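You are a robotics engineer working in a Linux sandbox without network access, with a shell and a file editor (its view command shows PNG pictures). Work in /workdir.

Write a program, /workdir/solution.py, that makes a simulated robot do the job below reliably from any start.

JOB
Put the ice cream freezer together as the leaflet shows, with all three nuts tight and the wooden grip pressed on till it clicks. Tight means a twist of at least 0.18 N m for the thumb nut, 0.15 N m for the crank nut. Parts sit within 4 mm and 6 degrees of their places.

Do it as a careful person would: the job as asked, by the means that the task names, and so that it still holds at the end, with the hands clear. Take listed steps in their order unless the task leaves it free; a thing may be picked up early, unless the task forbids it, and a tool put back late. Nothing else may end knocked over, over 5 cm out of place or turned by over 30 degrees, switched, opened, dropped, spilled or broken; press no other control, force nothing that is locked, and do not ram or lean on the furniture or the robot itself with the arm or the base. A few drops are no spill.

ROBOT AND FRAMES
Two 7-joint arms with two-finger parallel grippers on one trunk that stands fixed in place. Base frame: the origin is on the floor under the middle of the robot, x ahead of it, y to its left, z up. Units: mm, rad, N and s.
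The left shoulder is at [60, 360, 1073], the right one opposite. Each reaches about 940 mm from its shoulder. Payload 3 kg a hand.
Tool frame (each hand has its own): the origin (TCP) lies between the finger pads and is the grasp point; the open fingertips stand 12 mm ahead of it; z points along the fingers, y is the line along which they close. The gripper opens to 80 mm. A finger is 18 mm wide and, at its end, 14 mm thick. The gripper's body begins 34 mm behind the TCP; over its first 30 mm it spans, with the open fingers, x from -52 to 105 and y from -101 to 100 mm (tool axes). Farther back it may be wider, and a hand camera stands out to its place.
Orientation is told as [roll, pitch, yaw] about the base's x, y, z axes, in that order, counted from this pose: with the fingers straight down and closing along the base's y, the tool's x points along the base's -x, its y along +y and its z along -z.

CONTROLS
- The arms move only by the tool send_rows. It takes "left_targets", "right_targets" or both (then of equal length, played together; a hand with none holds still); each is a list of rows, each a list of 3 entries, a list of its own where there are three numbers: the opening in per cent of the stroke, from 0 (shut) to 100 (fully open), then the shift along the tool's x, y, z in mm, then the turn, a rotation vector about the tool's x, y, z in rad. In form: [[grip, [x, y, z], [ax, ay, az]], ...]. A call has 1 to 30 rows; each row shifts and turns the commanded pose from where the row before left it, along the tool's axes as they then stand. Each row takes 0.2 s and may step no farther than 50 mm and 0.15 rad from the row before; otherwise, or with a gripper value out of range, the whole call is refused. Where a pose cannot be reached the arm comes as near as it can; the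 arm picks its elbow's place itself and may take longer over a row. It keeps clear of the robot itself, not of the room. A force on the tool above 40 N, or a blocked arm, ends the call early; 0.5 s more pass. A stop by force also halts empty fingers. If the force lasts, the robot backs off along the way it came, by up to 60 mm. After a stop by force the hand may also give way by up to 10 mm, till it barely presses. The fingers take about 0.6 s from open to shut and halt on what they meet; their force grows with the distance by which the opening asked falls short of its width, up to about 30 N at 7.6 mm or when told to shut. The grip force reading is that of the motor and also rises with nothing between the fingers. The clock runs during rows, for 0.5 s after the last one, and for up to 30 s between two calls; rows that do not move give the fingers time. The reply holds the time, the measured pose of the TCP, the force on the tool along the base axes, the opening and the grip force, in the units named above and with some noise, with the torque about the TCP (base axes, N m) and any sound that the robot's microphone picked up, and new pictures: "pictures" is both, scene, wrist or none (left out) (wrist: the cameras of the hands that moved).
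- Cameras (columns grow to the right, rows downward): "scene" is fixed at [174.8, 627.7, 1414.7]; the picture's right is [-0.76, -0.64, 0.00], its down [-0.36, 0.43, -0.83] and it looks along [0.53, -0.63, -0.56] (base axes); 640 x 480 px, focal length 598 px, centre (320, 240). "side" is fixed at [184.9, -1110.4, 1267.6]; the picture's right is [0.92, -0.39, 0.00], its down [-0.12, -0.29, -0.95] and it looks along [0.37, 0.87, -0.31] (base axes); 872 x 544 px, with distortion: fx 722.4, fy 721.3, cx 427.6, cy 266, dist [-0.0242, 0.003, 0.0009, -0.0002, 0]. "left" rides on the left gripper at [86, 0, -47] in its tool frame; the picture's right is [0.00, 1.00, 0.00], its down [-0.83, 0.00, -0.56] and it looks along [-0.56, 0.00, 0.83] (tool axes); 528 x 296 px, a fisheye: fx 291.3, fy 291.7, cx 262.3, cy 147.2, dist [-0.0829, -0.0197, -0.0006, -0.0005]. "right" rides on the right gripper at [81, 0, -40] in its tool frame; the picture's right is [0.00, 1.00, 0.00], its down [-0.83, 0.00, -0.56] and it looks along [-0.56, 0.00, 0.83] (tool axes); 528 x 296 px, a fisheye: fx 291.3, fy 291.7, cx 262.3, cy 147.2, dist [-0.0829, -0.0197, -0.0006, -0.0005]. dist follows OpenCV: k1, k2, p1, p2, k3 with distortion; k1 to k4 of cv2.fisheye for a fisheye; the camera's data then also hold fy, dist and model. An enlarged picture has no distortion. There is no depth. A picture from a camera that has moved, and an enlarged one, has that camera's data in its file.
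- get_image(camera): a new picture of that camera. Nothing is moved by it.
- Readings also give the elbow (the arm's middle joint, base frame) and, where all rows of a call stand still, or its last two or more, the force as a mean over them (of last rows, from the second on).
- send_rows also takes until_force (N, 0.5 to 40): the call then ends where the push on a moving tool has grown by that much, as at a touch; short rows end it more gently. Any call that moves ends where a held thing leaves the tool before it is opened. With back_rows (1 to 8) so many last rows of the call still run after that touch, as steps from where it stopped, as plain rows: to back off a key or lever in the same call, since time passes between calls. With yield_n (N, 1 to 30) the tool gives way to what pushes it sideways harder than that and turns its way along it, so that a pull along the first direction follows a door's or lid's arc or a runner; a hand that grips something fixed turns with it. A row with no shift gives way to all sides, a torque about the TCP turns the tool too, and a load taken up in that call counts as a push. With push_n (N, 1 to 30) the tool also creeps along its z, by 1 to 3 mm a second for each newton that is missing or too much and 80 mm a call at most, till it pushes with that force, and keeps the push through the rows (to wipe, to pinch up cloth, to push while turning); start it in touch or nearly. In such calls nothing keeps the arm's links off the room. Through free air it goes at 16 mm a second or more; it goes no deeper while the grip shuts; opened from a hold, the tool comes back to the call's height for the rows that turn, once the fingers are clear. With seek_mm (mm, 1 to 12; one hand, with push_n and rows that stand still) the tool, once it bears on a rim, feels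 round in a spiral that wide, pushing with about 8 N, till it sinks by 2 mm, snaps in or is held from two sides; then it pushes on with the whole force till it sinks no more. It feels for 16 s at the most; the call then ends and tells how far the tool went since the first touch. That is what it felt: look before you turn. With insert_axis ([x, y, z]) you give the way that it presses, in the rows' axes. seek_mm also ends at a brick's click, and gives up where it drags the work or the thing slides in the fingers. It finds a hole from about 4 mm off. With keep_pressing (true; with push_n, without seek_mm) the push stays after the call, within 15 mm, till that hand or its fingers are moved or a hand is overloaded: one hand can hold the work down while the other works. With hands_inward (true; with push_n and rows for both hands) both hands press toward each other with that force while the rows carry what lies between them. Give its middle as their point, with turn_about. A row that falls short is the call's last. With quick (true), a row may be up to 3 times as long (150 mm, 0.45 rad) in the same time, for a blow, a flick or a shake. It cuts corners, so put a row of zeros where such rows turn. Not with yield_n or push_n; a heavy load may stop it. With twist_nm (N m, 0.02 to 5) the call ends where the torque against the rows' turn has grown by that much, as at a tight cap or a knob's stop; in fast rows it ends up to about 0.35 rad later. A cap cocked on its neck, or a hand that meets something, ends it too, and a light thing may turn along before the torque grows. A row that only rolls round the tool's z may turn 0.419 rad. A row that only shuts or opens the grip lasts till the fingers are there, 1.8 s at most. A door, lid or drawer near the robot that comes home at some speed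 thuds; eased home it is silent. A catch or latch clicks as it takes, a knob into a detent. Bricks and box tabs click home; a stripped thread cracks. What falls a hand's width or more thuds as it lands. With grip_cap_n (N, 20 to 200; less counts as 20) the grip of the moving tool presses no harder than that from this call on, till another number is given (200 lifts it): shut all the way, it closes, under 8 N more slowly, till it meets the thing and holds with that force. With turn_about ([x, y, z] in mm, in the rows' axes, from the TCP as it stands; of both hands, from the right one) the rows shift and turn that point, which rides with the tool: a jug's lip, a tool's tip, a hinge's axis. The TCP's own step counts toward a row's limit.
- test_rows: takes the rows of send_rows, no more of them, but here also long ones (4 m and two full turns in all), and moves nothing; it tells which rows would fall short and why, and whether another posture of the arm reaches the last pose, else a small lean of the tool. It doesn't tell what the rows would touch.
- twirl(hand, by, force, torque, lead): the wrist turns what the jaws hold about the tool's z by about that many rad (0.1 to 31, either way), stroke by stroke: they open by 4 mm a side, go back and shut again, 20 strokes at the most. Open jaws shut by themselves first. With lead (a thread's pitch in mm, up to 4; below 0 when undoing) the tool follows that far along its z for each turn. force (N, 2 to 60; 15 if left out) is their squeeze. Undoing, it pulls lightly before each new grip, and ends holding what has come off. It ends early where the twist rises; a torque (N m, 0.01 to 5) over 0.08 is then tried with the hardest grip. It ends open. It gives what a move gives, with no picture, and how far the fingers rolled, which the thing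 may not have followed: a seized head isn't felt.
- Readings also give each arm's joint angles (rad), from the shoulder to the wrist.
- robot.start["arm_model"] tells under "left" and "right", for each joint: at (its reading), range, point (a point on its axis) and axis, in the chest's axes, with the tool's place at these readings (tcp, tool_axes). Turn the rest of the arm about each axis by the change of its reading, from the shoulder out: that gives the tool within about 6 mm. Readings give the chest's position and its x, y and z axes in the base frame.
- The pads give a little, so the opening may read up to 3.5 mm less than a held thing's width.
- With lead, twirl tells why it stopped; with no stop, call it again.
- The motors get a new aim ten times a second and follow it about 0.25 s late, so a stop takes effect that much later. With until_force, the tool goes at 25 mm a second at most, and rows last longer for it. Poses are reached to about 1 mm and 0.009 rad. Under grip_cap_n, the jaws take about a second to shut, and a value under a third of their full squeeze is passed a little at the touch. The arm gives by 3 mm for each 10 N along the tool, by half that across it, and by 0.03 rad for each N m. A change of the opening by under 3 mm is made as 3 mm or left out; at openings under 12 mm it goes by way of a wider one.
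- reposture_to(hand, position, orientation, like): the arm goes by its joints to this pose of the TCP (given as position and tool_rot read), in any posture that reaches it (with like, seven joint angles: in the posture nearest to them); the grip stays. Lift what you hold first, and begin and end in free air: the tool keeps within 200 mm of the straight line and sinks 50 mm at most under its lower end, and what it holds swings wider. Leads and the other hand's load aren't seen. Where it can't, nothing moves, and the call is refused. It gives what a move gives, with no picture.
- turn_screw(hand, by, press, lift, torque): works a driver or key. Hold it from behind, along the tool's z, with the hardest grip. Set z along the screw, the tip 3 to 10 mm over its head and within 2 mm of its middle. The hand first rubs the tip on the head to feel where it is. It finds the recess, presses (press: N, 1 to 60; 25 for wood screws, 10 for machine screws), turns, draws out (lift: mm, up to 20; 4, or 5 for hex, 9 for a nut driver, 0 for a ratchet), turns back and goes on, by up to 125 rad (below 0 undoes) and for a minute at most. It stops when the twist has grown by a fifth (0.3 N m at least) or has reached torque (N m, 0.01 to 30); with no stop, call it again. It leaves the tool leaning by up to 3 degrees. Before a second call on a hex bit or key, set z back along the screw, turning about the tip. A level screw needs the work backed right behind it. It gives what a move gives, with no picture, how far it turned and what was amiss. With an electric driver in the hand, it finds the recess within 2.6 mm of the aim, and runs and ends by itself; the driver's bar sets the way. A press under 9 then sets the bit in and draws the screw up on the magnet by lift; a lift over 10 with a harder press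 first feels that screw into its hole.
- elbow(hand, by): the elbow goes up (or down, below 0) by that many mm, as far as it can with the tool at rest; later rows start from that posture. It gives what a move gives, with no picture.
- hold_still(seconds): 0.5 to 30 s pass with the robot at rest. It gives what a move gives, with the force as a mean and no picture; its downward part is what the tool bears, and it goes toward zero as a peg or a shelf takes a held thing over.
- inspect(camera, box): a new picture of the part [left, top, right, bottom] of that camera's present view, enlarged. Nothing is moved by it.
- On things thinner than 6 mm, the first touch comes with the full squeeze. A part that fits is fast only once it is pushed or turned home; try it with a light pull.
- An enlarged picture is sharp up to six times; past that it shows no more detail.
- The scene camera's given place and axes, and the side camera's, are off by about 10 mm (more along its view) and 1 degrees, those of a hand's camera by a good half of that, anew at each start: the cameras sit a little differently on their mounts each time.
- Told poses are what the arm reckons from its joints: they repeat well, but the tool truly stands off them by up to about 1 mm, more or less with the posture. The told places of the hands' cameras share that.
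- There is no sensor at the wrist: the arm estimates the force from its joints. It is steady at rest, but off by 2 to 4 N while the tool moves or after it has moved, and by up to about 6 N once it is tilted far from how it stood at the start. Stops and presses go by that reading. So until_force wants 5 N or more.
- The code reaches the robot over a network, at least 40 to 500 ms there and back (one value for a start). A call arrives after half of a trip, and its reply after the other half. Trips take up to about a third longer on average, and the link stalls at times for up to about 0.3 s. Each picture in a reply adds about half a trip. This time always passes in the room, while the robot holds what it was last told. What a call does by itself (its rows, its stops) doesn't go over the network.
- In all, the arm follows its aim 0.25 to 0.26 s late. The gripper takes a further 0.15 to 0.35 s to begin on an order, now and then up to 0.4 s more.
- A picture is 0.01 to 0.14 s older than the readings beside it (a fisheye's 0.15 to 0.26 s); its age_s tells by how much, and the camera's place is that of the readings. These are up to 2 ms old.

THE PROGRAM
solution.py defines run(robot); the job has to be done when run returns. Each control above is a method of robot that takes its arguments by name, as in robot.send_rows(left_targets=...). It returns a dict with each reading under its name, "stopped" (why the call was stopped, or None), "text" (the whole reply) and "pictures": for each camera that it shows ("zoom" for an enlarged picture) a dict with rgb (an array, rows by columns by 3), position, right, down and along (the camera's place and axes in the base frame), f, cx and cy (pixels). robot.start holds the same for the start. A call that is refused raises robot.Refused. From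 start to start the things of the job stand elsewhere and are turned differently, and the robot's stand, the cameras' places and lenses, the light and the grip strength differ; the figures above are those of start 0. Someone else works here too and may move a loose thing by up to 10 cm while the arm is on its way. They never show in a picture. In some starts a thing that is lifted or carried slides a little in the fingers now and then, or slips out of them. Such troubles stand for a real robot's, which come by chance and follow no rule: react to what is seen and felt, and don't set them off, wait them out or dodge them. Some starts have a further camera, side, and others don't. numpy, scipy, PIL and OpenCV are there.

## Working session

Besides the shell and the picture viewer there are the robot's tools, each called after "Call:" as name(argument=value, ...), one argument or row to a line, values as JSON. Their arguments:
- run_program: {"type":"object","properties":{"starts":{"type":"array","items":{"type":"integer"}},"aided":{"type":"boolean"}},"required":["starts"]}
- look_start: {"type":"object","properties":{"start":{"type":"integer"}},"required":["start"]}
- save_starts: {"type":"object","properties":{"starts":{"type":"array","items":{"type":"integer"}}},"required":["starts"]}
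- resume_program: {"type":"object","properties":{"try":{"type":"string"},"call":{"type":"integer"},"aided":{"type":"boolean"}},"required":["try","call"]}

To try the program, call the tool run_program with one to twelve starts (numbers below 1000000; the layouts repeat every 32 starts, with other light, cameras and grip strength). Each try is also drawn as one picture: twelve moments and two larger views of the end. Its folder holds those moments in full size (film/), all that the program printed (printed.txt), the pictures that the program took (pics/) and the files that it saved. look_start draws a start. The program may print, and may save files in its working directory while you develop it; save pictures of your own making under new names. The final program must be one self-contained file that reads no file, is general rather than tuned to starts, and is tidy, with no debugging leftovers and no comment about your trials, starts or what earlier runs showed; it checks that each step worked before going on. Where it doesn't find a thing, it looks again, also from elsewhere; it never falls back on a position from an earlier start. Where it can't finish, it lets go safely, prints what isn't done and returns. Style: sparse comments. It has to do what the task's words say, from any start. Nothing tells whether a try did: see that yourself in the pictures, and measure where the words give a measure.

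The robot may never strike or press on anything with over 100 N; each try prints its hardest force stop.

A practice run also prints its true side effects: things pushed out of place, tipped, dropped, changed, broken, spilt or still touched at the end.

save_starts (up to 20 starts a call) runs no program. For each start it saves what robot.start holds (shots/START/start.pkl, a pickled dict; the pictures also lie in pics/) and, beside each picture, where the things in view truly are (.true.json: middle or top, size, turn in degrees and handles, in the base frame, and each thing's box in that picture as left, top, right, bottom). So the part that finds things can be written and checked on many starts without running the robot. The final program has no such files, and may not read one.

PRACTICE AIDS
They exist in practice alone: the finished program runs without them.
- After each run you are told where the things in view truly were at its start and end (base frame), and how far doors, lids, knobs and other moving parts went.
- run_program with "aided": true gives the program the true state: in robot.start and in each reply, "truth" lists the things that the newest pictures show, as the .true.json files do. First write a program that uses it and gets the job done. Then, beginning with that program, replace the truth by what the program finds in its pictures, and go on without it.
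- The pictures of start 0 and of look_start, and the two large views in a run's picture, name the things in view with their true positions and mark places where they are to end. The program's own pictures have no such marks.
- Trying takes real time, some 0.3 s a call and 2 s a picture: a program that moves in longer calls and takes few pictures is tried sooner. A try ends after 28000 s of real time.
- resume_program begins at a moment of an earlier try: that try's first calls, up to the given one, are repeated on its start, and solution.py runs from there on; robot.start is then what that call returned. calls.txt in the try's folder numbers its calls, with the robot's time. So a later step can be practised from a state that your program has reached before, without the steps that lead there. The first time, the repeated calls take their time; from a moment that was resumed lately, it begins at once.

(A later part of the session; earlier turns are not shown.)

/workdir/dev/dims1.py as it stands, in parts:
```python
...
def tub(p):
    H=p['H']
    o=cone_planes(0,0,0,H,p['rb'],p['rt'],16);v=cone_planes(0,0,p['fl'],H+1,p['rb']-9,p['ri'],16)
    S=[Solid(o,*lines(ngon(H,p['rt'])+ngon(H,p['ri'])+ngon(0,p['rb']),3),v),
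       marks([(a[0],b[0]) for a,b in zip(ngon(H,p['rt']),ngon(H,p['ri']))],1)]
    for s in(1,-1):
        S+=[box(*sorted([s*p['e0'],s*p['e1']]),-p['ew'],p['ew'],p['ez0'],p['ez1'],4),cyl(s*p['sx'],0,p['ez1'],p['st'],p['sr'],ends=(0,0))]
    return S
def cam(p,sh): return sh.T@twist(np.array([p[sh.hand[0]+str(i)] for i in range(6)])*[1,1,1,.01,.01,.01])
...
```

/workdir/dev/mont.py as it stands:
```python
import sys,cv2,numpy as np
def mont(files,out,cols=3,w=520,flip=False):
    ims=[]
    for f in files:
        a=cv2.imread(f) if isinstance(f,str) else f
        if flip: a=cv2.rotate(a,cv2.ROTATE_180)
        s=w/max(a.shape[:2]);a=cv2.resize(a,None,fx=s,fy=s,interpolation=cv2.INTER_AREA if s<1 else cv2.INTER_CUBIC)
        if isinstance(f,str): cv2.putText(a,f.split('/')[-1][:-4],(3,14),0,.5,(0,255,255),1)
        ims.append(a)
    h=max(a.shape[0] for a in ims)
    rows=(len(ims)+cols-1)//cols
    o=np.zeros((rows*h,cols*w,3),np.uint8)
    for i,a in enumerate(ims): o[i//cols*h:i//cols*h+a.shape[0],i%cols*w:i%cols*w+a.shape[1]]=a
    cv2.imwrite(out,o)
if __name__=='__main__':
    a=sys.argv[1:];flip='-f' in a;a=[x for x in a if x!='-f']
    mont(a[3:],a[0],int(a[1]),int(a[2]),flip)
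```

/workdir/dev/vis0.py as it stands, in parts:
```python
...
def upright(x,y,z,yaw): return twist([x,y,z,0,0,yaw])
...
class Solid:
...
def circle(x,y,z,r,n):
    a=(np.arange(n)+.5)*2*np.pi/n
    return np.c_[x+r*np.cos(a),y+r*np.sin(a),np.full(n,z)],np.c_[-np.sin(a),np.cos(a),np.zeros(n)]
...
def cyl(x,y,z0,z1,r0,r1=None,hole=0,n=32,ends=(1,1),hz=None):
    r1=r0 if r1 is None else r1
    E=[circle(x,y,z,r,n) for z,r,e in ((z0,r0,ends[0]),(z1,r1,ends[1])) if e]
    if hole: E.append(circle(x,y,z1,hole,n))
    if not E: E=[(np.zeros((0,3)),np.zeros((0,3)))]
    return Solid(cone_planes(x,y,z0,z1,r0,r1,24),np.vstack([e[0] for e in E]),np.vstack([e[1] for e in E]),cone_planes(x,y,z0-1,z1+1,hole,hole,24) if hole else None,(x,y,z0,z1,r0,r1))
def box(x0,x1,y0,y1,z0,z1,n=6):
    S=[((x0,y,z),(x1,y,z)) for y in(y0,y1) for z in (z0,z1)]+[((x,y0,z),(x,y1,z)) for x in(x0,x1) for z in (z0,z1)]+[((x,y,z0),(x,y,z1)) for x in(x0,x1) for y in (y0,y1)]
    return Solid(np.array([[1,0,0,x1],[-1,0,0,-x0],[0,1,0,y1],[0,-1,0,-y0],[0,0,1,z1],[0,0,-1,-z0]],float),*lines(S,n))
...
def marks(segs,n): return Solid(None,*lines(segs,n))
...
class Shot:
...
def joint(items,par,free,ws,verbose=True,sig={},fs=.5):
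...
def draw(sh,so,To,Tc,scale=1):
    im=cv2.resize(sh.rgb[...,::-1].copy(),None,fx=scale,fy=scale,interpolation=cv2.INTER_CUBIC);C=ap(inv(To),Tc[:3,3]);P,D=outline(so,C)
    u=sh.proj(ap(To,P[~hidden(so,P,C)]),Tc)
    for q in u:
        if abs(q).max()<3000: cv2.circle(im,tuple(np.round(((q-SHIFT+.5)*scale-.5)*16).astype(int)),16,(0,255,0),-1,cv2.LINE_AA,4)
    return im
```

View /tmp/a.png

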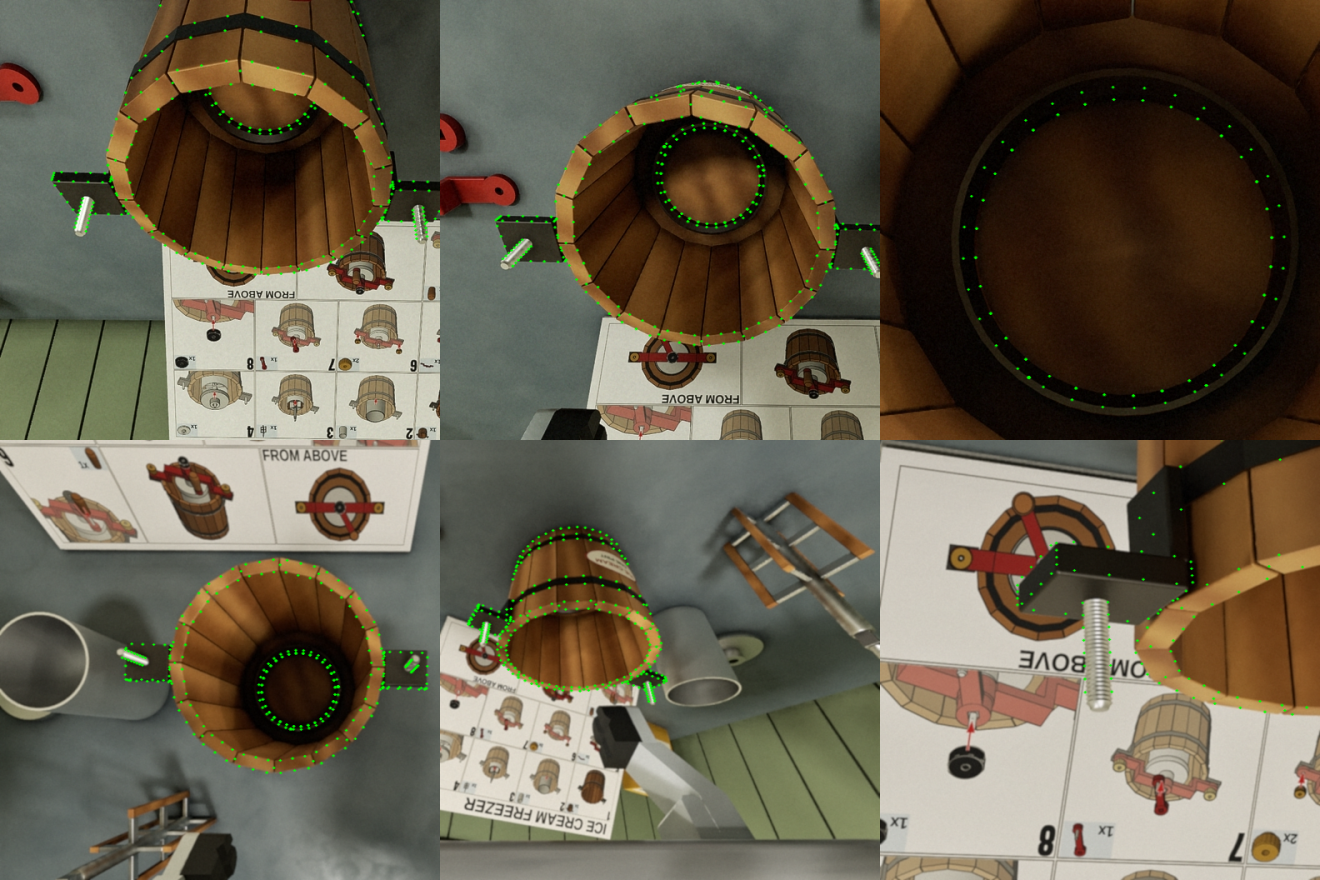

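```bash
cd /workdir; cat > dev/dims3.py <<'E'
import sys;sys.path.insert(0,'/workdir/dev')
from dims1 import *
par=pickle.load(open('/workdir/dev/par2.pkl','rb'))
Ls=shots;Rs=[Shot(d+f'Rt{k}','right') for k in range(12)]
def ring(p): return tub(p)[:1]+[cyl(0,0,p['fl'],p['rz'],p['ro'],hole=p['rn'],ends=(0,1)),Solid(None,*circle(0,0,p['fl']+.3,p['rn'],32))]
par.update(fl=20,rz=32,ro=45.5,rn=42.7)
fn=lambda sh:(lambda p:(ring(p),upright(p['x'],p['y'],740,p['yaw']),cam(p,sh)))
it0=[(s,fn(s)) for s in Ls[:7]+[Shot(e+'tub_topz','left')]]
par=joint(it0,par,['fl','rz','ro','rn'],[6,5,3])
def bridge(p):
    S=[box(-p['bl'],p['bl'],-p['bw'],p['bw'],p['bz0'],p['bz1']),cyl(0,0,p['hz0'],p['hz1'],p['hr'],hole=p['hh'])]
    for s in(1,-1):
        S+=[box(*sorted([s*p['lx'],s*p['bl']]),-p['bw'],p['bw'],p['ft'],p['bz0'],3),box(*sorted([s*p['lx'],s*(p['bx']-p['eh']-1)]),-p['bw'],p['bw'],0,p['ft']),cyl(s*p['bx'],0,0,p['ft'],p['er'],hole=p['eh'])]
    return S
def crank(p):
    return [cyl(0,0,0,p['cz'],p['cr']),box(9,p['cl']-6,-p['cw'],p['cw'],0,p['cz2']),cyl(p['cl'],0,0,p['cz3'],p['cr2']),cyl(p['cl'],0,p['cz3'],37,p['pr'],ends=(0,0)),Solid(None,*circle(p['cl'],0,p['pz'],p['pr2'],16)),
      marks([((a*p['sq'],b*p['sq'],p['cz']),(-b*p['sq'],a*p['sq'],p['cz'])) for a,b in((1,1),(-1,1),(-1,-1),(1,-1))],5)]
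par.update(bl=62,bw=12,bz0=26,bz1=34,hz0=26,hz1=42,hr=15,hh=6.7,lx=55,ft=6,bx=102,er=14,eh=3.7,Bx=798,By=-265,Byaw=-1.575,Bz=740,
  cz=12,cr=13.5,cl=81,cw=8,cz2=12,cz3=12,cr2=11.5,pr=3.5,pz=38,pr2=3,sq=4.4,Cx=747,Cy=-191.5,Cyaw=np.radians(-89))
fb=lambda sh:(lambda p:(bridge(p),upright(p['Bx'],p['By'],p['Bz'],p['Byaw']),cam(p,sh)))
fc=lambda sh:(lambda p:(crank(p),upright(p['Cx'],p['Cy'],p['Bz'],p['Cyaw']),cam(p,sh)))
V=Rs[:6]+[Shot(e+n,'right') for n in('bridge_side','crank_side','grip_side')]+[Shot(d+'Rs1','right')]
ib=[(s,fb(s)) for s in V];ic=[(s,fc(s)) for s in V]
ft=lambda sh:(lambda p:(tub(p),upright(p['x'],p['y'],740,p['yaw']),cam(p,sh)))
itb=[(s,ft(s)) for s in Rs[9:]]
cr=['r%d'%i for i in range(6)]
par=joint(ib+ic+itb,par,cr+['Bx','By','Byaw','Cx','Cy','Cyaw'],[14,10,8])
par=joint(ib,par,'Bx By Byaw bl bw bz0 bz1 hz0 hz1 hr hh lx ft bx er eh'.split(),[10,8,5])
par=joint(ic,par,'Cx Cy Cyaw cz cr cl cw cz2 cz3 cr2 pr pz pr2 sq'.split(),[10,8,5])
par=joint(ib+ic+itb,par,cr+'x y Bz Bx By Byaw Cx Cy Cyaw bl bw bz0 bz1 hz0 hz1 hr hh lx ft bx er eh cz cr cl cw cz2 cz3 cr2 pr pz pr2 sq'.split(),[4,3])
pickle.dump(par,open('/workdir/dev/par3.pkl','wb'))
def dd(s):
    a=draw(s,*fb(s)(par));b=draw(s,*fc(s)(par));m=(b[...,1]>200)&(b[...,2]<80);a[m]=b[m];return a
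mont([dd(V[i]) for i in (1,5,6,7,9)]+[draw(it0[4][0],*it0[4][1](par))],'/tmp/a.png',3,480)
E
time python3 dev/dims3.py
```

```text
6 1190 0.39 | 5 1179 0.38 | 3 1143 0.33 | 
 {'fl': 19.182, 'rz': 30.83, 'ro': 45.778, 'rn': 42.335}
14 5070 0.94 | 10 5059 0.84 | 8 5046 0.79 | 
 {'r0': -0.425, 'r1': -0.777, 'r2': -21.702, 'r3': 0.714, 'r4': 0.648, 'r5': 0.058, 'Bx': 799.439, 'By': -265.075, 'Byaw': -1.567, 'Cx': 747.685, 'Cy': -191.481, 'Cyaw': -1.546}
10 2870 0.54 | 8 2880 0.49 | 5 2868 0.45 | 
 {'Bx': 799.281, 'By': -265.064, 'Byaw': -1.567, 'bl': 63.265, 'bw': 11.582, 'bz0': 25.737, 'bz1': 33.103, 'hz0': 25.293, 'hz1': 41.97, 'hr': 15.034, 'hh': 6.632, 'lx': 55.17, 'ft': 6.878, 'bx': 101.922, 'er': 13.936, 'eh': 3.208}
10 1565 0.5 | 8 1500 0.46 | 5 1481 0.43 | 
 {'Cx': 747.712, 'Cy': -192.161, 'Cyaw': -1.545, 'cz': 12.165, 'cr': 13.96, 'cl': 79.739, 'cw': 8.024, 'cz2': 11.154, 'cz3': 12.107, 'cr2': 11.915, 'pr': 3.924, 'pz': 38.085, 'pr2': 2.906, 'sq': 4.067}
4 4980 0.39 | 3 4949 0.38 | 
 {'r0': -0.176, 'r1': -0.72, 'r2': -21.955, 'r3': 0.728, 'r4': 0.501, 'r5': 0.209, 'x': 783.052, 'y': 31.367, 'Bz': 740.403, 'Bx': 799.249, 'By': -265.215, 'Byaw': -1.569, 'Cx': 747.736, 'Cy': -192.123, 'Cyaw': -1.546, 'bl': 63.517, 'bw': 11.619, 'bz0': 25.483, 'bz1': 32.559, 'hz0': 24.996, 'hz1': 41.68, 'hr': 15.049, 'hh': 6.578, 'lx': 55.343, 'ft': 6.582, 'bx': 101.982, 'er': 13.961, 'eh': 3.207, 'cz': 11.855, 'cr': 14.01, 'cl': 79.88, 'cw': 8.08, 'cz2': 10.93, 'cz3': 11.845, 'cr2': 11.971, 'pr': 3.949, 'pz': 37.851, 'pr2': 2.88, 'sq': 4.05}
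real	0m37.121s
user	0m43.623s
sys	0m0.164s
```

View /tmp/a.png

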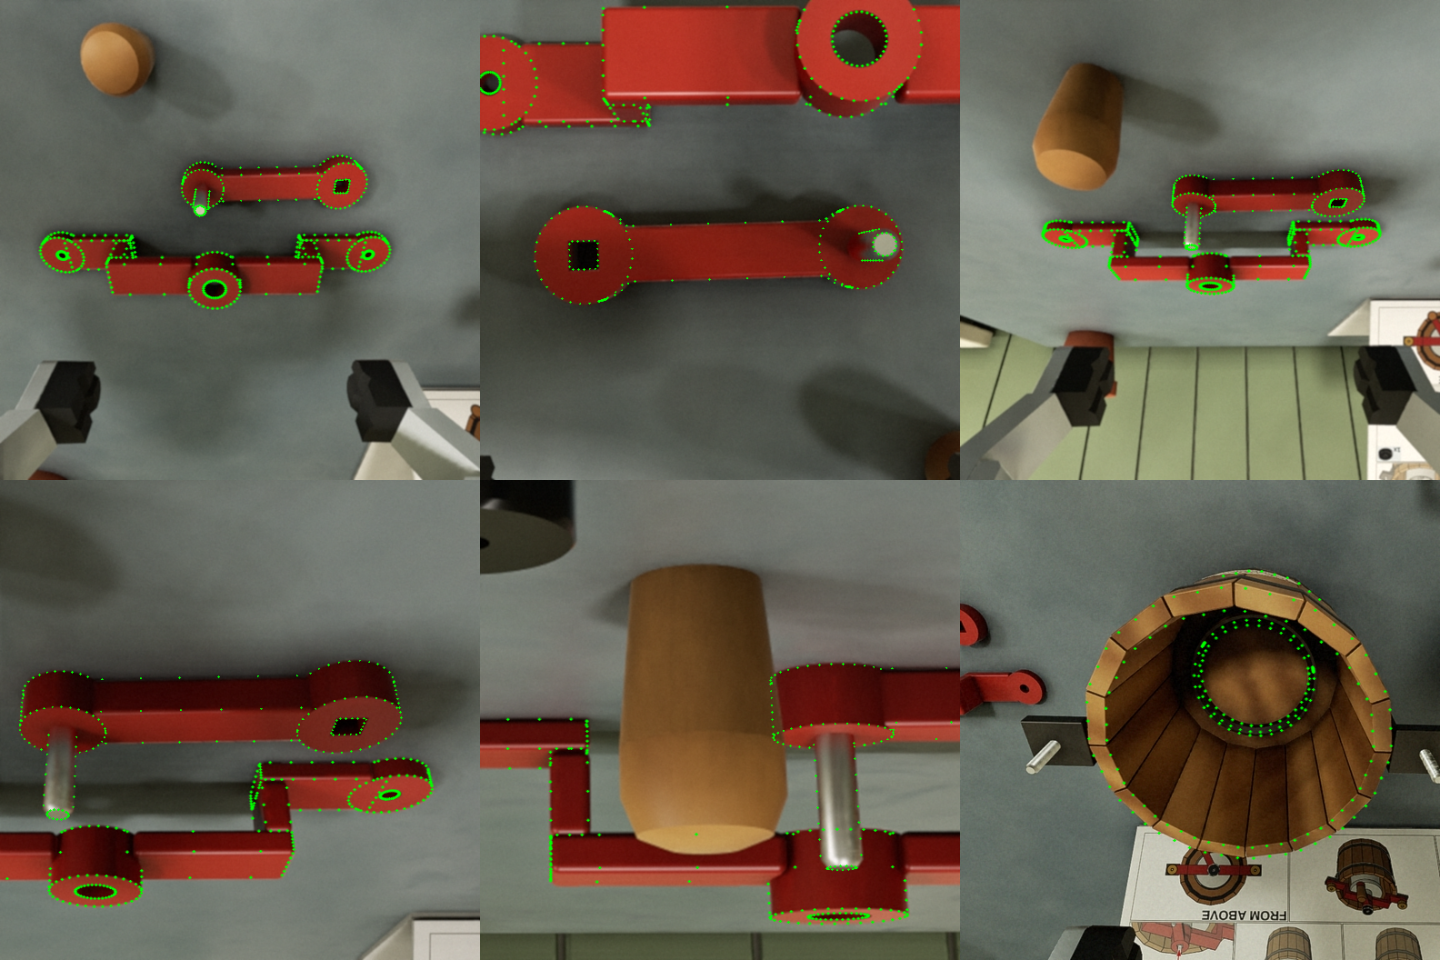

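```bash
cd /workdir; cat > dev/dims4.py <<'E'
import sys;sys.path.insert(0,'/workdir/dev')
from dims1 import *
par0=pickle.load(open('/workdir/dev/par3.pkl','rb'))
def S(n): 
    return Shot((d if n[0] in 'LR' else e)+n,'right' if n[0]=='R' or n in('nut_side','cnut_side','grip_side','bridge_side') else 'left')
out=[]
def go(name,model,p0,views,ws=(14,10,6,4,3),show=(0,),fixed=''):
    print(name);par=dict(par0);par.update(p0)
    f=lambda sh:(lambda p:(model(p),upright(p['X'],p['Y'],740.2,p.get('W',0)),cam(p,sh)))
    it=[(s,f(s)) for s in map(S,views)]
    par=joint(it,par,['X','Y'],[ws[0]*1.5,ws[0]],verbose=False)
    par=joint(it,par,[k for k in p0 if k not in fixed.split()],ws)
    out.extend(draw(it[i][0],*it[i][1](par)) for i in show)
go('can',lambda p:[cyl(0,0,0,p['h'],p['r'],hole=p['q'])],dict(X=790,Y=232,h=118,r=41,q=39),['can_top','dash_side','L_f100','Lt5','Rt9'],show=(0,))
go('lid',lambda p:[cyl(0,0,0,p['h0'],45),cyl(0,0,p['h0'],p['h1'],45,p['r'],ends=(0,1)),cyl(0,0,p['h1'],p['h'],p['r2'],hole=p['q'])],dict(X=793,Y=349,h0=9,h1=11,r=43,r2=15,q=7,h=28),['lid_top','lid_side','L_f100'],show=(0,1))
def dash(p):
    S=[cyl(0,0,0,p['z1'],p['r'],ends=(0,1)),box(-p['s'],p['s'],-p['s'],p['s'],p['z1'],p['z2'],4),cyl(0,0,p['z2'],180,p['tr'],ends=(0,0)),Solid(None,*circle(0,0,p['h'],p['tr2'],16))]
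    for s in(1,-1):
        S+=[box(*sorted([s*p['b0'],s*p['b1']]),-p['bt'],p['bt'],0,p['bh']),box(-p['bt'],p['bt'],*sorted([s*p['b0'],s*p['b1']]),0,p['bh'])]
    for z in ('a0','a1','a2'): S+=[box(-30,30,-p['at'],p['at'],p[z]-p['ah'],p[z]+p['ah']),box(-p['at'],p['at'],-30,30,p[z]-p['ah'],p[z]+p['ah'])]
    return S
go('dasher',dash,dict(X=628,Y=168,W=-1.571,z1=152,r=6,s=4,z2=164,tr=3,h=182,tr2=2,b0=29,b1=36,bt=2.5,bh=100,a0=3,a1=50,a2=97,at=2,ah=2.5),['dash_top','dash_side','dash_sidez','Rt10','Rt11','tub_top'],show=(0,1,2))
nut=lambda p:[cyl(0,0,0,p['h0'],p['r0_']),cyl(0,0,p['h0'],p['h']-1,p['r'],ends=(1,0)),cyl(0,0,p['h']-1,p['h'],p['r'],p['rt_'],hole=p['q'],ends=(0,1))]
go('nut',nut,dict(X=616,Y=-165,h0=5,r0_=8,r=13,rt_=12,q=3.2,h=16),['Rt6','Rs2','nut_side'],ws=(20,14,8,5),show=(1,2))
go('cnut',nut,dict(X=610,Y=-341,h0=4,r0_=10,r=15,rt_=14.5,q=3.5,h=16),['Rt7','Rs0','cnut_side'],ws=(20,14,8,5),show=(1,))
go('grip',lambda p:[cyl(0,0,0,p['h0'],p['ra'],p['rb_'],ends=(1,0)),cyl(0,0,p['h0'],p['h1'],p['rb_'],p['rc'],ends=(0,0)),cyl(0,0,p['h1'],p['h'],p['rc'],p['rd'],ends=(0,1))],dict(X=682,Y=-305,h0=26,h1=38,h=44,ra=11,rb_=13,rc=13.3,rd=10.5),['Rt8','Rs1','grip_side','Rt1','Rt2','bridge_side'],show=(1,),fixed='h0')
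mont(out,'/tmp/a.png',4,400)
E
time python3 dev/dims4.py
```

```text
can
14 364 0.89 | 10 364 0.78 | 6 365 0.52 | 4 365 0.45 | 3 365 0.45 | 
 {'X': 788.792, 'Y': 231.611, 'h': 117.484, 'r': 41.02, 'q': 38.911}
lid
14 555 0.7 | 10 554 0.61 | 6 546 0.47 | 4 558 0.4 | 3 554 0.39 | 
 {'X': 792.064, 'Y': 349.203, 'h0': 8.129, 'h1': 10.911, 'r': 43.915, 'r2': 14.962, 'q': 6.814, 'h': 27.908}
dasher
14 1485 1.28 | 10 1639 1.16 | 6 1654 0.8 | 4 1655 0.65 | 3 1655 0.56 | 
 {'X': 627.212, 'Y': 167.853, 'W': -1.565, 'z1': 155.019, 'r': 5.753, 's': 4.14, 'z2': 165.488, 'tr': 2.896, 'h': 182.016, 'tr2': 1.88, 'b0': 27.91, 'b1': 35.858, 'bt': 2.438, 'bh': 99.391, 'a0': 6.963, 'a1': 53.099, 'a2': 99.115, 'at': 2.133, 'ah': -0.004}
nut
20 358 0.86 | 14 362 0.72 | 8 361 0.66 | 5 359 0.61 | 
 {'X': 616.216, 'Y': -165.041, 'h0': 5.758, 'r0_': 7.942, 'r': 12.811, 'rt_': 12.06, 'q': 3.269, 'h': 15.984}
cnut
20 341 1.57 | 14 369 1.04 | 8 368 0.99 | 5 360 0.82 | 
 {'X': 609.912, 'Y': -340.988, 'h0': 5.156, 'r0_': 9.236, 'r': 14.36, 'rt_': 14.015, 'q': 3.277, 'h': 15.86}
grip
14 535 0.55 | 10 537 0.39 | 6 531 0.36 | 4 529 0.35 | 3 528 0.33 | 
 {'X': 682.289, 'Y': -304.826, 'h1': 35.704, 'h': 41.951, 'ra': 10.969, 'rb_': 13.331, 'rc': 13.589, 'rd': 10.994}
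real	0m13.479s
user	0m16.701s
sys	0m0.088s
```

View /tmp/a.png

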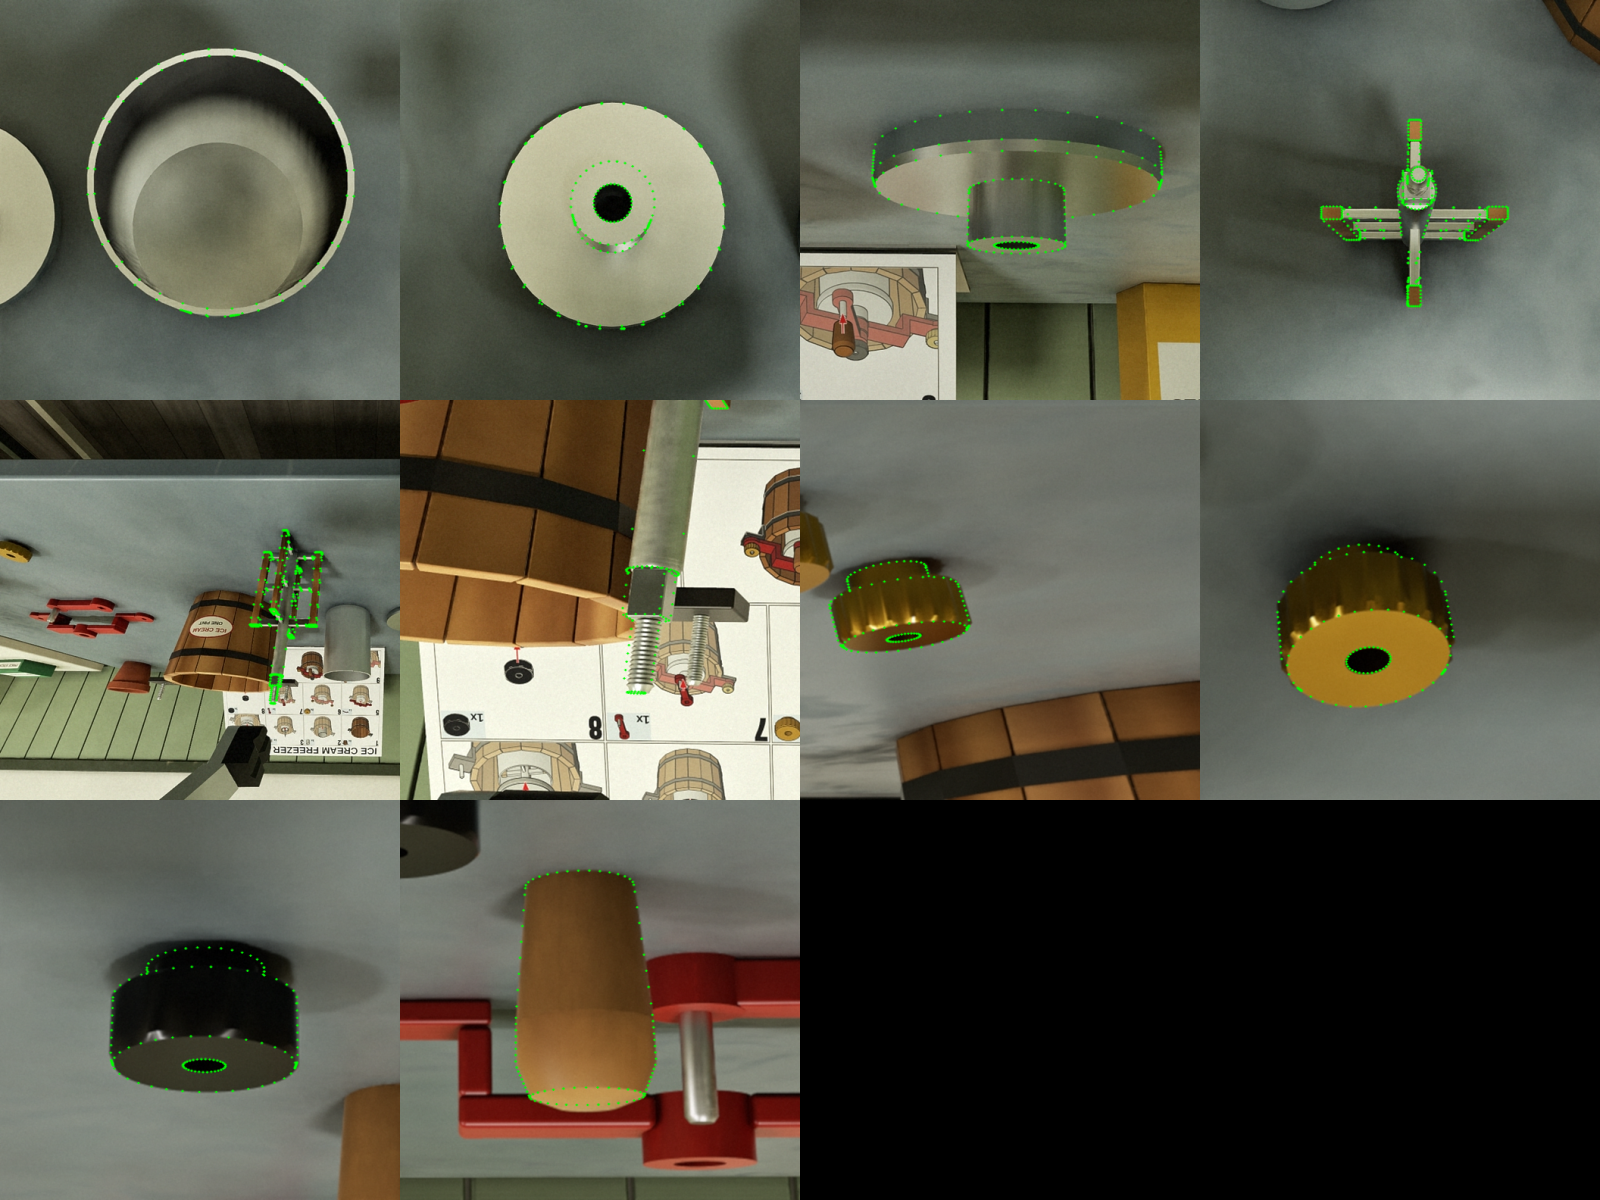

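```bash
cd /workdir; cat > dev/base.py <<'E'
import numpy as np, cv2, pickle
from scipy.spatial.transform import Rotation as Rot
R0=np.diag([-1.,1,-1])
def rot(rpy): return Rot.from_euler('xyz',rpy).as_matrix()@R0
def Rz(a): return Rot.from_rotvec([0,0,a]).as_matrix()
def Ry(a): return Rot.from_rotvec([0,a,0]).as_matrix()
def pose(yaw,tilt=0,head=None):
    head=yaw if head is None else head
    return Rz(head)@Ry(-tilt)@Rz(yaw-head)@R0
A=np.array
class H:
    def __init__(s,robot,name):
        s.r=robot;s.n=name;s.up(robot.start);s.g=min(100,robot.start[name+'_opening']/.8) if robot.start[name+'_grip_force']<5 else 0
    def up(s,d):
        s.d=d;s.p=np.array(d[s.n+'_position']);s.R=rot(d[s.n+'_tool_rot'])
    def go(s,p,R=None,step=40,quiet=False,**kw):
        p=np.array(p,float);R=s.R if R is None else R
        rv=Rot.from_matrix(s.R.T@R).as_rotvec()
        n=int(max(1,np.ceil(np.linalg.norm(p-s.p)/step),np.ceil(np.linalg.norm(rv)/.14)))
        rows=[];Rc=s.R
        for i in range(n):
            rows.append([s.g,(Rc.T@(p-s.p)/n).tolist(),(rv/n).tolist()]);Rc=Rc@Rot.from_rotvec(rv/n).as_matrix()
        d=s.r.send_rows(**{s.n+'_targets':rows},**kw);s.up(d)
        if not quiet or d['stopped']: s.say()
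        return d
    def fine(s,p,R):
        s.go(p,R,quiet=True);s.go(p,R)
    def by(s,v,**kw): return s.go(s.p+v,**kw)
    def say(s):
        d=s.d;n=s.n
        print(n[0],d['clock'],d[n+'_position'],d[n+'_tool_rot'],'F',d[n+'_contact_force'],'M',d[n+'_moment'],'o',d[n+'_opening'],d[n+'_grip_force'],d['stopped'],[l for l in d['text'].split('\n') if not l.startswith(('left_','right_','chest','clock')) and 'joints allow' not in l])
    def grip(s,g,**kw):
        s.g=g;d=s.r.send_rows(**{s.n+'_targets':[[g,[0,0,0],[0,0,0]]]},**kw);s.up(d);s.say();return d
    def still(s,n=2,**kw):
        d=s.r.send_rows(**{s.n+'_targets':[[s.g,[0,0,0],[0,0,0]]]*n},**kw);s.up(d);s.say();return d
    def call(s,f,**kw):
        d=getattr(s.r,f)(**kw);s.up(d);s.say();return d
    def zoom(s,name,P,half):
        s.r.hold_still(seconds=0.5)
        c=np.array([[0,-.83,-.56],[1,0,0],[0,-.56,.83]])
        v=c.T@(s.R.T@(A(P)-s.p)-[86,0,-47]);r=np.hypot(*v[:2]);t=np.arctan2(r,v[2]);u=v[:2]/r*t*(1-.0829*t*t)*291.5+[262,147]
        u=np.clip(u,[10,10],[518,286]);hy=min(half,u[1],296-u[1])
        d=s.r.inspect(camera=s.n,box=[int(max(0,u[0]-half)),int(u[1]-hy),int(min(528,u[0]+half)),int(u[1]+hy)])
        save(name,d);return d
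def save(name,d):
    for c,p in d['pictures'].items():
        cv2.imwrite(f'{name}.png',p['rgb'][...,::-1])
    pickle.dump(d,open(name+'.pkl','wb'))
def truth(robot,show=()):
    T={}
    for c in('scene','side'):
        for t in robot.get_image(camera=c)['truth']: T[t['name']]=t
    for n in show: print('  TRUE',n,*[T[n][k] for k in('centre','yaw','tilt','foot_top_z')] if n in T else [None])
    return T
E
cat dev/base.py > solution.py; cat >> solution.py <<'E'
def run(robot):
    L=H(robot,'left');R=H(robot,'right')
    a=np.radians(-91-90-11.25+22.5);c=A([783,31,0]);u=A([np.cos(a),np.sin(a),0])
    Rg=pose(a+np.pi/2)
    L.g=50
    L.go(c+u*77+[0,0,1000],Rg);L.go(c+u*77+[0,0,900],Rg);L.go(c+u*77+[0,0,867],Rg,until_force=10)
    L.grip(0);L.still()
    L.by([-40,-15,1],step=10);L.still()
    L.by([-43,-16,0],step=10);L.still()
    L.grip(50);L.by([0,0,120])
    T=truth(robot,['freezer tub'])
    tub=A(T['freezer tub']['centre'])*[1,1,0]
    # can by its near wall
    Rg=pose(-np.pi/2);L.g=35
    L.go([750,231.6,960],Rg);L.fine([750,231.6,880],Rg);L.go([750,231.6,854],Rg,until_force=10);L.grip(0)
    L.by([0,0,170]);L.still();truth(robot,['cream can']);L.zoom('can_held',L.p+[40,0,-40],130)
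    L.fine(tub+[-40,0,1024],Rg);L.go(tub+[-40,0,895],Rg,until_force=10);L.go(tub+[-40,0,868],Rg,until_force=6,step=3);L.still()
    truth(robot,['cream can']);L.grip(30);L.by([0,0,120]);truth(robot,['cream can','freezer tub'])
    Rg=pose(0);L.g=50
    L.go([628,168,1000],Rg);L.fine([628,168,950],Rg);L.go([628,168,892],Rg,until_force=10);L.grip(0);L.by([0,0,170]);L.still();truth(robot,['dasher']);L.zoom('dash_held',L.p+[0,0,-60],130)
    L.fine(tub+[0,0,1062],Rg);L.go(tub+[0,0,925],Rg,until_force=8);L.go(tub+[0,0,905],Rg,until_force=6,step=3);L.still()
    L.grip(50);L.by([0,0,80]);truth(robot,['cream can','dasher'])
    L.g=70
    L.go([793,349,1000],Rg);L.fine([793,349,800],Rg);L.go([793,349,773],Rg,until_force=8);L.grip(0);L.by([0,0,230]);L.still();truth(robot,['can lid']);L.zoom('lid_held',L.p+[0,0,-20],130)
    L.fine(tub+[0,0,1003],Rg);L.zoom('lid_over',L.p+[0,0,-40],130);L.go(tub+[0,0,900],Rg,until_force=6,step=4);L.still();truth(robot,['can lid','dasher'])
    L.grip(70);L.by([0,0,80]);truth(robot,['can lid','cream can','dasher','freezer tub']);L.zoom('lid_on',tub+[0,0,900],130)
    L.go([600,300,1050])
E
```

```text
(no output)
```

Call:
run_program(
  starts=[0],
  aided=true,
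)

```text
start 0: the program ran to its end; ended at 99 s after 81 calls; force stops 0; side effects: none; picture: runs/007_start0/film.png
truly, at the start (base frame, mm): freezer tub middle [783.0, 31.0, 820.0], turned -91.0 degrees; cream can middle [790.0, 232.0, 799.0], turned -93.0 degrees; dasher middle [628.0, 168.0, 831.0], turned -90.0 degrees; can lid middle [793.0, 349.0, 754.0], turned -67.0 degrees; bridge middle [799.0, -265.0, 761.0], turned -90.0 degrees; crank arm middle [748.0, -231.0, 759.0], turned -89.0 degrees; thumb nut middle [616.0, -165.0, 748.0], turned 25.0 degrees; thumb nut middle [580.0, -217.0, 748.0], turned -18.0 degrees; crank nut middle [610.0, -341.0, 748.0], turned 4.0 degrees; wooden grip middle [682.0, -305.0, 762.0], turned -26.0 degrees
truly, at the end (base frame, mm): freezer tub middle [699.0, 1.0, 820.0], turned -91.0 degrees; cream can middle [699.0, 2.0, 819.0], turned -93.0 degrees; dasher middle [698.0, 1.0, 854.0], turned -90.0 degrees; can lid middle [698.0, 2.0, 884.0], turned -67.0 degrees; bridge middle [799.0, -265.0, 761.0], turned -90.0 degrees; crank arm middle [748.0, -231.0, 759.0], turned -89.0 degrees; thumb nut middle [616.0, -165.0, 748.0], turned 25.0 degrees; thumb nut middle [580.0, -217.0, 748.0], turned -18.0 degrees; crank nut middle [610.0, -341.0, 748.0], turned 4.0 degrees; wooden grip middle [682.0, -305.0, 762.0], turned -26.0 degrees
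65.3 [699.4, 1.2, 915.7] [-0.002, 0.0, 0.002] F [-1.4, -0.2, 1.9] M [-0.02, -0.08, 0.16] o 11.4 30.3 None []
l 66.3 [699.4, 1.2, 915.7] [-0.002, 0.0, 0.002] F [-1.0, -0.2, 1.7] M [0.01, -0.06, 0.15] o 40.2 0.1 None []
l 67.3 [699.6, 1.5, 995.5] [0.0, 0.0, 0.0] F [-1.1, -0.5, -0.8] M [0.0, 0.0, 0.0] o 40.2 0.1 None []
  TRUE cream can [699.0, 2.0, 819.0] -93.0 0 [760.0, 878.0]
  TRUE dasher [698.0, 2.0, 854.0] -90.0 0 [763.0, 945.0]
l 70.0 [792.9, 348.9, 1001.5] [-0.002, 0.0, 0.002] F [-1.1, -1.4, -0.1] M [0.19, -0.03, 0.1] o 56.4 0.1 None []
l 72.6 [792.8, 348.5, 799.6] [-0.002, 0.004, -0.009] F [0.5, -1.2, 0.5] M [0.16, 0.12, 0.03] o 56.4 0.0 None []
l 74.2 [792.7, 349.5, 772.7] [0.0, 0.003, 0.0] F [-1.7, -0.4, 1.4] M [-0.09, -0.07, 0.01] o 56.4 0.1 None []
l 75.9 [792.9, 349.4, 773.0] [0.003, -0.003, 0.0] F [-1.2, -0.5, 2.0] M [-0.16, 0.13, -0.02] o 29.1 29.8 None []
l 77.7 [792.4, 350.1, 1002.9] [0.003, -0.003, 0.0] F [-1.6, -2.0, -0.7] M [0.19, 0.04, 0.02] o 29.1 29.9 None []
l 78.7 [792.4, 350.1, 1002.7] [0.003, -0.003, 0.0] F [-1.7, -1.9, 0.1] M [0.15, -0.01, 0.03] o 29.1 30.2 None []
  TRUE can lid [792.0, 350.0, 984.0] -67.0 0 [970.0, 998.0]
l 85.0 [698.2, 0.3, 1003.9] [0.005, -0.001, 0.002] F [-0.1, -1.3, -0.5] M [0.2, 0.12, 0.08] o 29.1 29.5 None []
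l 91.9 [698.8, 0.4, 910.7] [0.005, 0.0, 0.003] F [-1.4, 0.2, 1.8] M [0.05, -0.05, 0.06] o 29.1 30.0 stopped in row 25 (left hand): the force on the tool changed by as much as was asked; the commanded pose now lies on the row's line, as far along as the tool got ["stopped in row 25 (left hand): the force on the tool changed by as much as was asked; the commanded pose now lies on the row's line, as far along as the tool got"]
l 92.9 [698.8, 0.4, 910.7] [0.007, 0.0, 0.004] F [-1.2, 0.1, 1.5] M [0.06, -0.02, 0.06] o 29.1 29.7 None []
  TRUE can lid [699.0, 1.0, 892.0] -67.0 0 [877.0, 906.0]
  TRUE dasher [698.0, 2.0, 854.0] -90.0 0 [763.0, 945.0]
l 94.3 [698.6, 0.2, 910.7] [0.0, 0.005, 0.002] F [-1.0, -0.2, 0.6] M [0.04, -0.04, 0.07] o 56.1 0.1 None []
l 95.3 [697.9, -0.0, 989.3] [-0.002, 0.004, 0.002] F [-0.4, 0.3, -2.2] M [0.11, 0.03, 0.06] o 56.1 0.1 None []
  TRUE can lid [698.0, 2.0, 884.0] -67.0 0 [870.0, 898.0]
  TRUE cream can [699.0, 2.0, 819.0] -93.0 0 [760.0, 878.0]
  TRUE dasher [698.0, 1.0, 854.0] -90.0 0 [763.0, 945.0]
  TRUE freezer tub [699.0, 1.0, 820.0] -91.0 0 [740.0, 901.0]
l 99.1 [599.8, 299.0, 1051.2] [-0.003, 0.002, 0.002] F [-0.8, -2.4, 0.9] M [0.32, 0.02, 0.05] o 56.1 0.0 None []
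```

```bash
cd /workdir/runs/007_start0; head -42 printed.txt | cut -c1-190; tail -3 calls.txt; python3 ../../dev/mont.py /tmp/a.png 5 320 can_held.png dash_held.png lid_held.png lid_over.png lid_on.png
```

```text
l 2.6 [706.9, 17.2, 1001.2] [-0.004, -0.002, -1.396] F [0.7, -0.5, 1.3] M [0.16, -0.01, 0.13] o 39.9 0.1 None []
l 3.9 [707.8, 17.8, 899.9] [0.002, 0.005, -1.391] F [-0.3, 0.7, 1.7] M [0.05, 0.1, -0.02] o 39.9 0.1 None []
l 5.8 [707.3, 17.0, 866.7] [0.005, -0.002, -1.391] F [0.5, -1.7, 1.7] M [0.26, 0.16, 0.11] o 39.9 0.1 None []
l 7.0 [707.3, 16.6, 866.7] [0.019, -0.002, -1.394] F [-0.1, -2.7, 1.1] M [0.28, -0.24, 0.02] o 10.5 30.0 None []
l 7.9 [707.3, 16.6, 866.7] [0.019, -0.002, -1.394] F [-0.6, -2.9, 1.1] M [0.31, -0.23, 0.0] o 10.5 29.9 None []
l 9.5 [667.8, 1.9, 868.2] [0.021, -0.002, -1.386] F [2.1, 0.7, -0.5] M [0.24, -0.37, 0.09] o 10.5 30.3 None []
l 10.5 [667.8, 2.2, 868.3] [0.019, -0.004, -1.389] F [1.0, 0.0, -0.4] M [0.2, -0.32, 0.02] o 10.5 30.5 None []
l 12.1 [625.0, -13.7, 869.5] [0.017, -0.003, -1.387] F [0.7, -1.0, -1.5] M [0.44, -0.16, 0.14] o 10.2 30.4 None []
l 13.0 [624.9, -13.6, 869.4] [0.019, -0.004, -1.389] F [-0.5, -1.7, -0.3] M [0.41, -0.23, 0.1] o 10.2 30.1 None []
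l 14.2 [625.1, -13.4, 869.4] [-0.002, -0.004, -1.389] F [1.1, -1.8, 0.9] M [0.35, 0.25, 0.19] o 40.2 0.0 None []
l 15.4 [623.9, -14.0, 989.5] [-0.002, -0.006, -1.389] F [-1.0, -0.6, 0.9] M [0.14, -0.07, 0.05] o 40.2 0.0 None []
  TRUE freezer tub [699.0, 1.0, 820.0] -91.0 0 [740.0, 901.0]
l 17.6 [750.5, 232.2, 961.6] [0.006, 0.001, -1.572] F [1.0, -1.0, 1.8] M [0.06, 0.1, 0.01] o 28.2 0.1 None []
l 19.6 [750.5, 232.0, 880.2] [-0.002, -0.002, -1.571] F [-0.5, -1.3, 1.8] M [0.16, -0.05, 0.04] o 28.2 0.0 None []
l 21.3 [750.0, 231.3, 853.8] [0.004, 0.003, -1.571] F [-1.4, -0.9, 0.7] M [0.13, -0.01, -0.02] o 28.2 0.0 None []
l 22.4 [750.0, 231.3, 853.9] [0.004, 0.003, -1.571] F [-0.7, -0.8, 0.8] M [0.11, 0.05, -0.02] o 3.6 29.9 None []
l 24.0 [749.8, 231.1, 1023.9] [0.0, 0.004, -1.571] F [-0.3, -2.7, -1.6] M [0.21, 0.0, 0.16] o 3.6 29.9 None []
l 25.0 [749.9, 231.0, 1024.0] [0.002, 0.004, -1.571] F [-0.8, -2.5, -1.2] M [0.2, 0.04, 0.14] o 3.6 30.3 None []
  TRUE cream can [789.0, 232.0, 969.0] -93.0 0 [910.0, 1028.0]
l 29.2 [659.2, 0.5, 1024.2] [-0.002, -0.003, -1.571] F [0.1, 0.6, -2.8] M [-0.11, 0.16, -0.07] o 3.6 30.4 None []
l 34.9 [659.0, 0.9, 895.8] [0.002, 0.004, -1.571] F [-1.0, -1.4, -0.1] M [0.21, 0.02, 0.08] o 3.6 30.3 None []
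l 37.5 [659.1, 1.4, 873.9] [0.002, 0.004, -1.571] F [-1.0, -0.7, 2.2] M [0.25, 0.09, 0.19] o 3.6 29.8 stopped in row 10 (left hand): the force on the tool changed by as much as was asked; th
l 38.5 [659.1, 1.4, 873.9] [0.004, 0.004, -1.571] F [-0.6, -1.0, 2.1] M [0.24, 0.08, 0.18] o 3.6 30.2 None []
  TRUE cream can [699.0, 2.0, 819.0] -93.0 0 [760.0, 878.0]
l 39.9 [659.1, 1.5, 873.8] [-0.003, -0.002, -1.571] F [-0.9, -1.6, 1.4] M [0.27, 0.02, 0.05] o 23.7 0.1 None []
l 41.1 [658.7, 1.5, 993.6] [-0.005, -0.002, -1.571] F [-0.3, -1.4, 0.9] M [0.15, 0.03, 0.18] o 23.7 0.0 None []
  TRUE cream can [698.0, 2.0, 819.0] -93.0 0 [760.0, 878.0]
  TRUE freezer tub [699.0, 1.0, 820.0] -91.0 0 [740.0, 901.0]
l 44.3 [627.3, 167.5, 1000.7] [-0.004, -0.005, 0.002] F [-1.3, -0.9, 0.5] M [0.18, -0.13, 0.08] o 39.6 0.1 None []
l 46.1 [628.1, 168.6, 949.5] [0.005, 0.0, -0.002] F [-0.3, -0.3, 1.5] M [0.11, -0.04, 0.04] o 39.6 0.0 None []
l 49.0 [628.3, 167.2, 893.0] [-0.007, 0.002, -0.002] F [0.3, -1.8, 1.1] M [0.16, 0.07, 0.1] o 39.6 0.0 None []
l 50.1 [628.2, 167.2, 892.9] [-0.007, 0.002, 0.007] F [0.1, -1.3, 1.3] M [0.12, 0.05, 0.09] o 11.4 30.0 None []
l 51.7 [627.1, 167.2, 1061.9] [-0.007, 0.003, 0.007] F [-0.4, -1.5, -1.3] M [0.17, -0.04, -0.03] o 11.4 29.9 None []
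l 52.7 [627.1, 167.2, 1062.0] [-0.007, 0.002, 0.007] F [-0.5, -1.4, -1.0] M [0.17, -0.05, -0.08] o 11.4 29.8 None []
  TRUE dasher [626.0, 167.0, 1000.0] -90.0 0 [909.0, 1091.0]
l 56.5 [698.7, 0.6, 1062.4] [0.0, 0.0, 0.002] F [-2.4, -1.0, -0.4] M [0.26, -0.17, 0.05] o 11.4 30.1 None []
l 62.6 [699.1, 0.4, 924.8] [0.0, 0.0, 0.002] F [-0.1, 0.6, 0.3] M [0.01, 0.1, 0.08] o 11.4 30.1 None []
l 64.3 [700.4, 1.2, 915.8] [0.0, 0.0, 0.002] F [-1.3, 0.3, 1.6] M [0.01, -0.03, 0.13] o 11.4 30.0 stopped in row 6 (left hand): the force on the tool changed by as much as was asked; the com
l 65.3 [699.4, 1.2, 915.7] [-0.002, 0.0, 0.002] F [-1.4, -0.2, 1.9] M [-0.02, -0.08, 0.16] o 11.4 30.3 None []
l 66.3 [699.4, 1.2, 915.7] [-0.002, 0.0, 0.002] F [-1.0, -0.2, 1.7] M [0.01, -0.06, 0.15] o 40.2 0.1 None []
l 67.3 [699.6, 1.5, 995.5] [0.0, 0.0, 0.0] F [-1.1, -0.5, -0.8] M [0.0, 0.0, 0.0] o 40.2 0.1 None []
  TRUE cream can [699.0, 2.0, 819.0] -93.0 0 [760.0, 878.0]
79 96.6 s hold_still
80 96.6 s inspect
81 99.1 s send_rows
```

View /tmp/a.png

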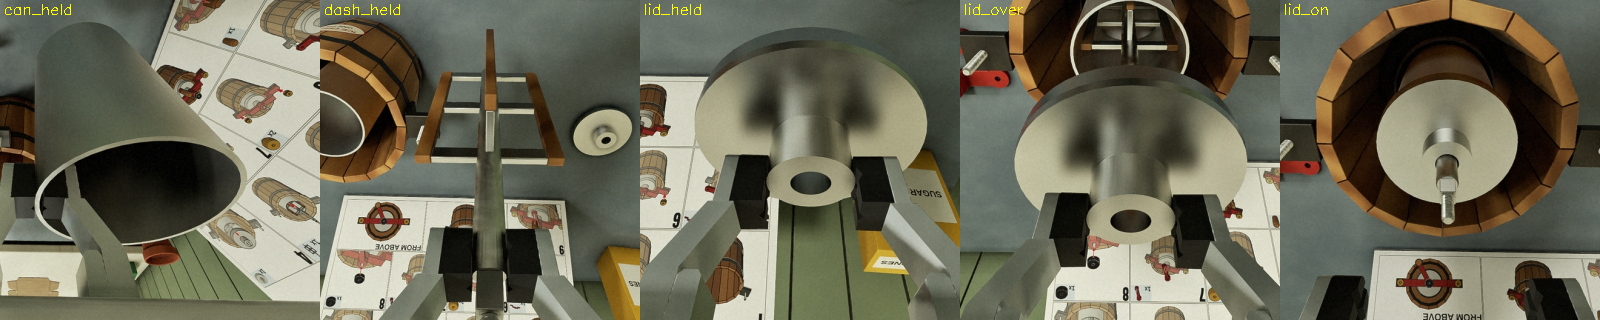

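```bash
cd /workdir; sed -i "s/d\['stopped'\],\[l for/(d['stopped'] or '')[:60],[l[:400] for/; s/'right_','chest','clock'/'right_','chest','clock','stopped in row'/" dev/base.py; cat dev/base.py > solution.py; cat >> solution.py <<'E'
def run(robot):
    L=H(robot,'left');R=H(robot,'right')
    tub=A([699,1.3,0]);ty=np.radians(-91.3);u=A([np.cos(ty),np.sin(ty),0])
    Rg=pose(np.pi/2);R.g=55
    R.go([799.2,-291,900],Rg);R.fine([799.2,-291,810],Rg);R.go([799.2,-291,778],Rg,until_force=8);R.grip(0)
    R.by([0,0,230]);R.still();truth(robot,['bridge']);R.zoom('br_held',R.p+[0,-30,-20],140)
    Rg=pose(ty+np.pi)
    R.fine(tub+26*u+[0,0,1000],Rg);R.fine(tub+26*u+[0,0,965],Rg);R.zoom('br_over',R.p+[0,-60,-40],100);truth(robot,['bridge'])
    R.go(tub+26*u+[0,0,905],Rg,until_force=8,step=3);R.still();truth(robot,['bridge','freezer tub','dasher']);R.zoom('br_down',R.p+[0,-60,-40],100)
E
```

```text
(no output)
```

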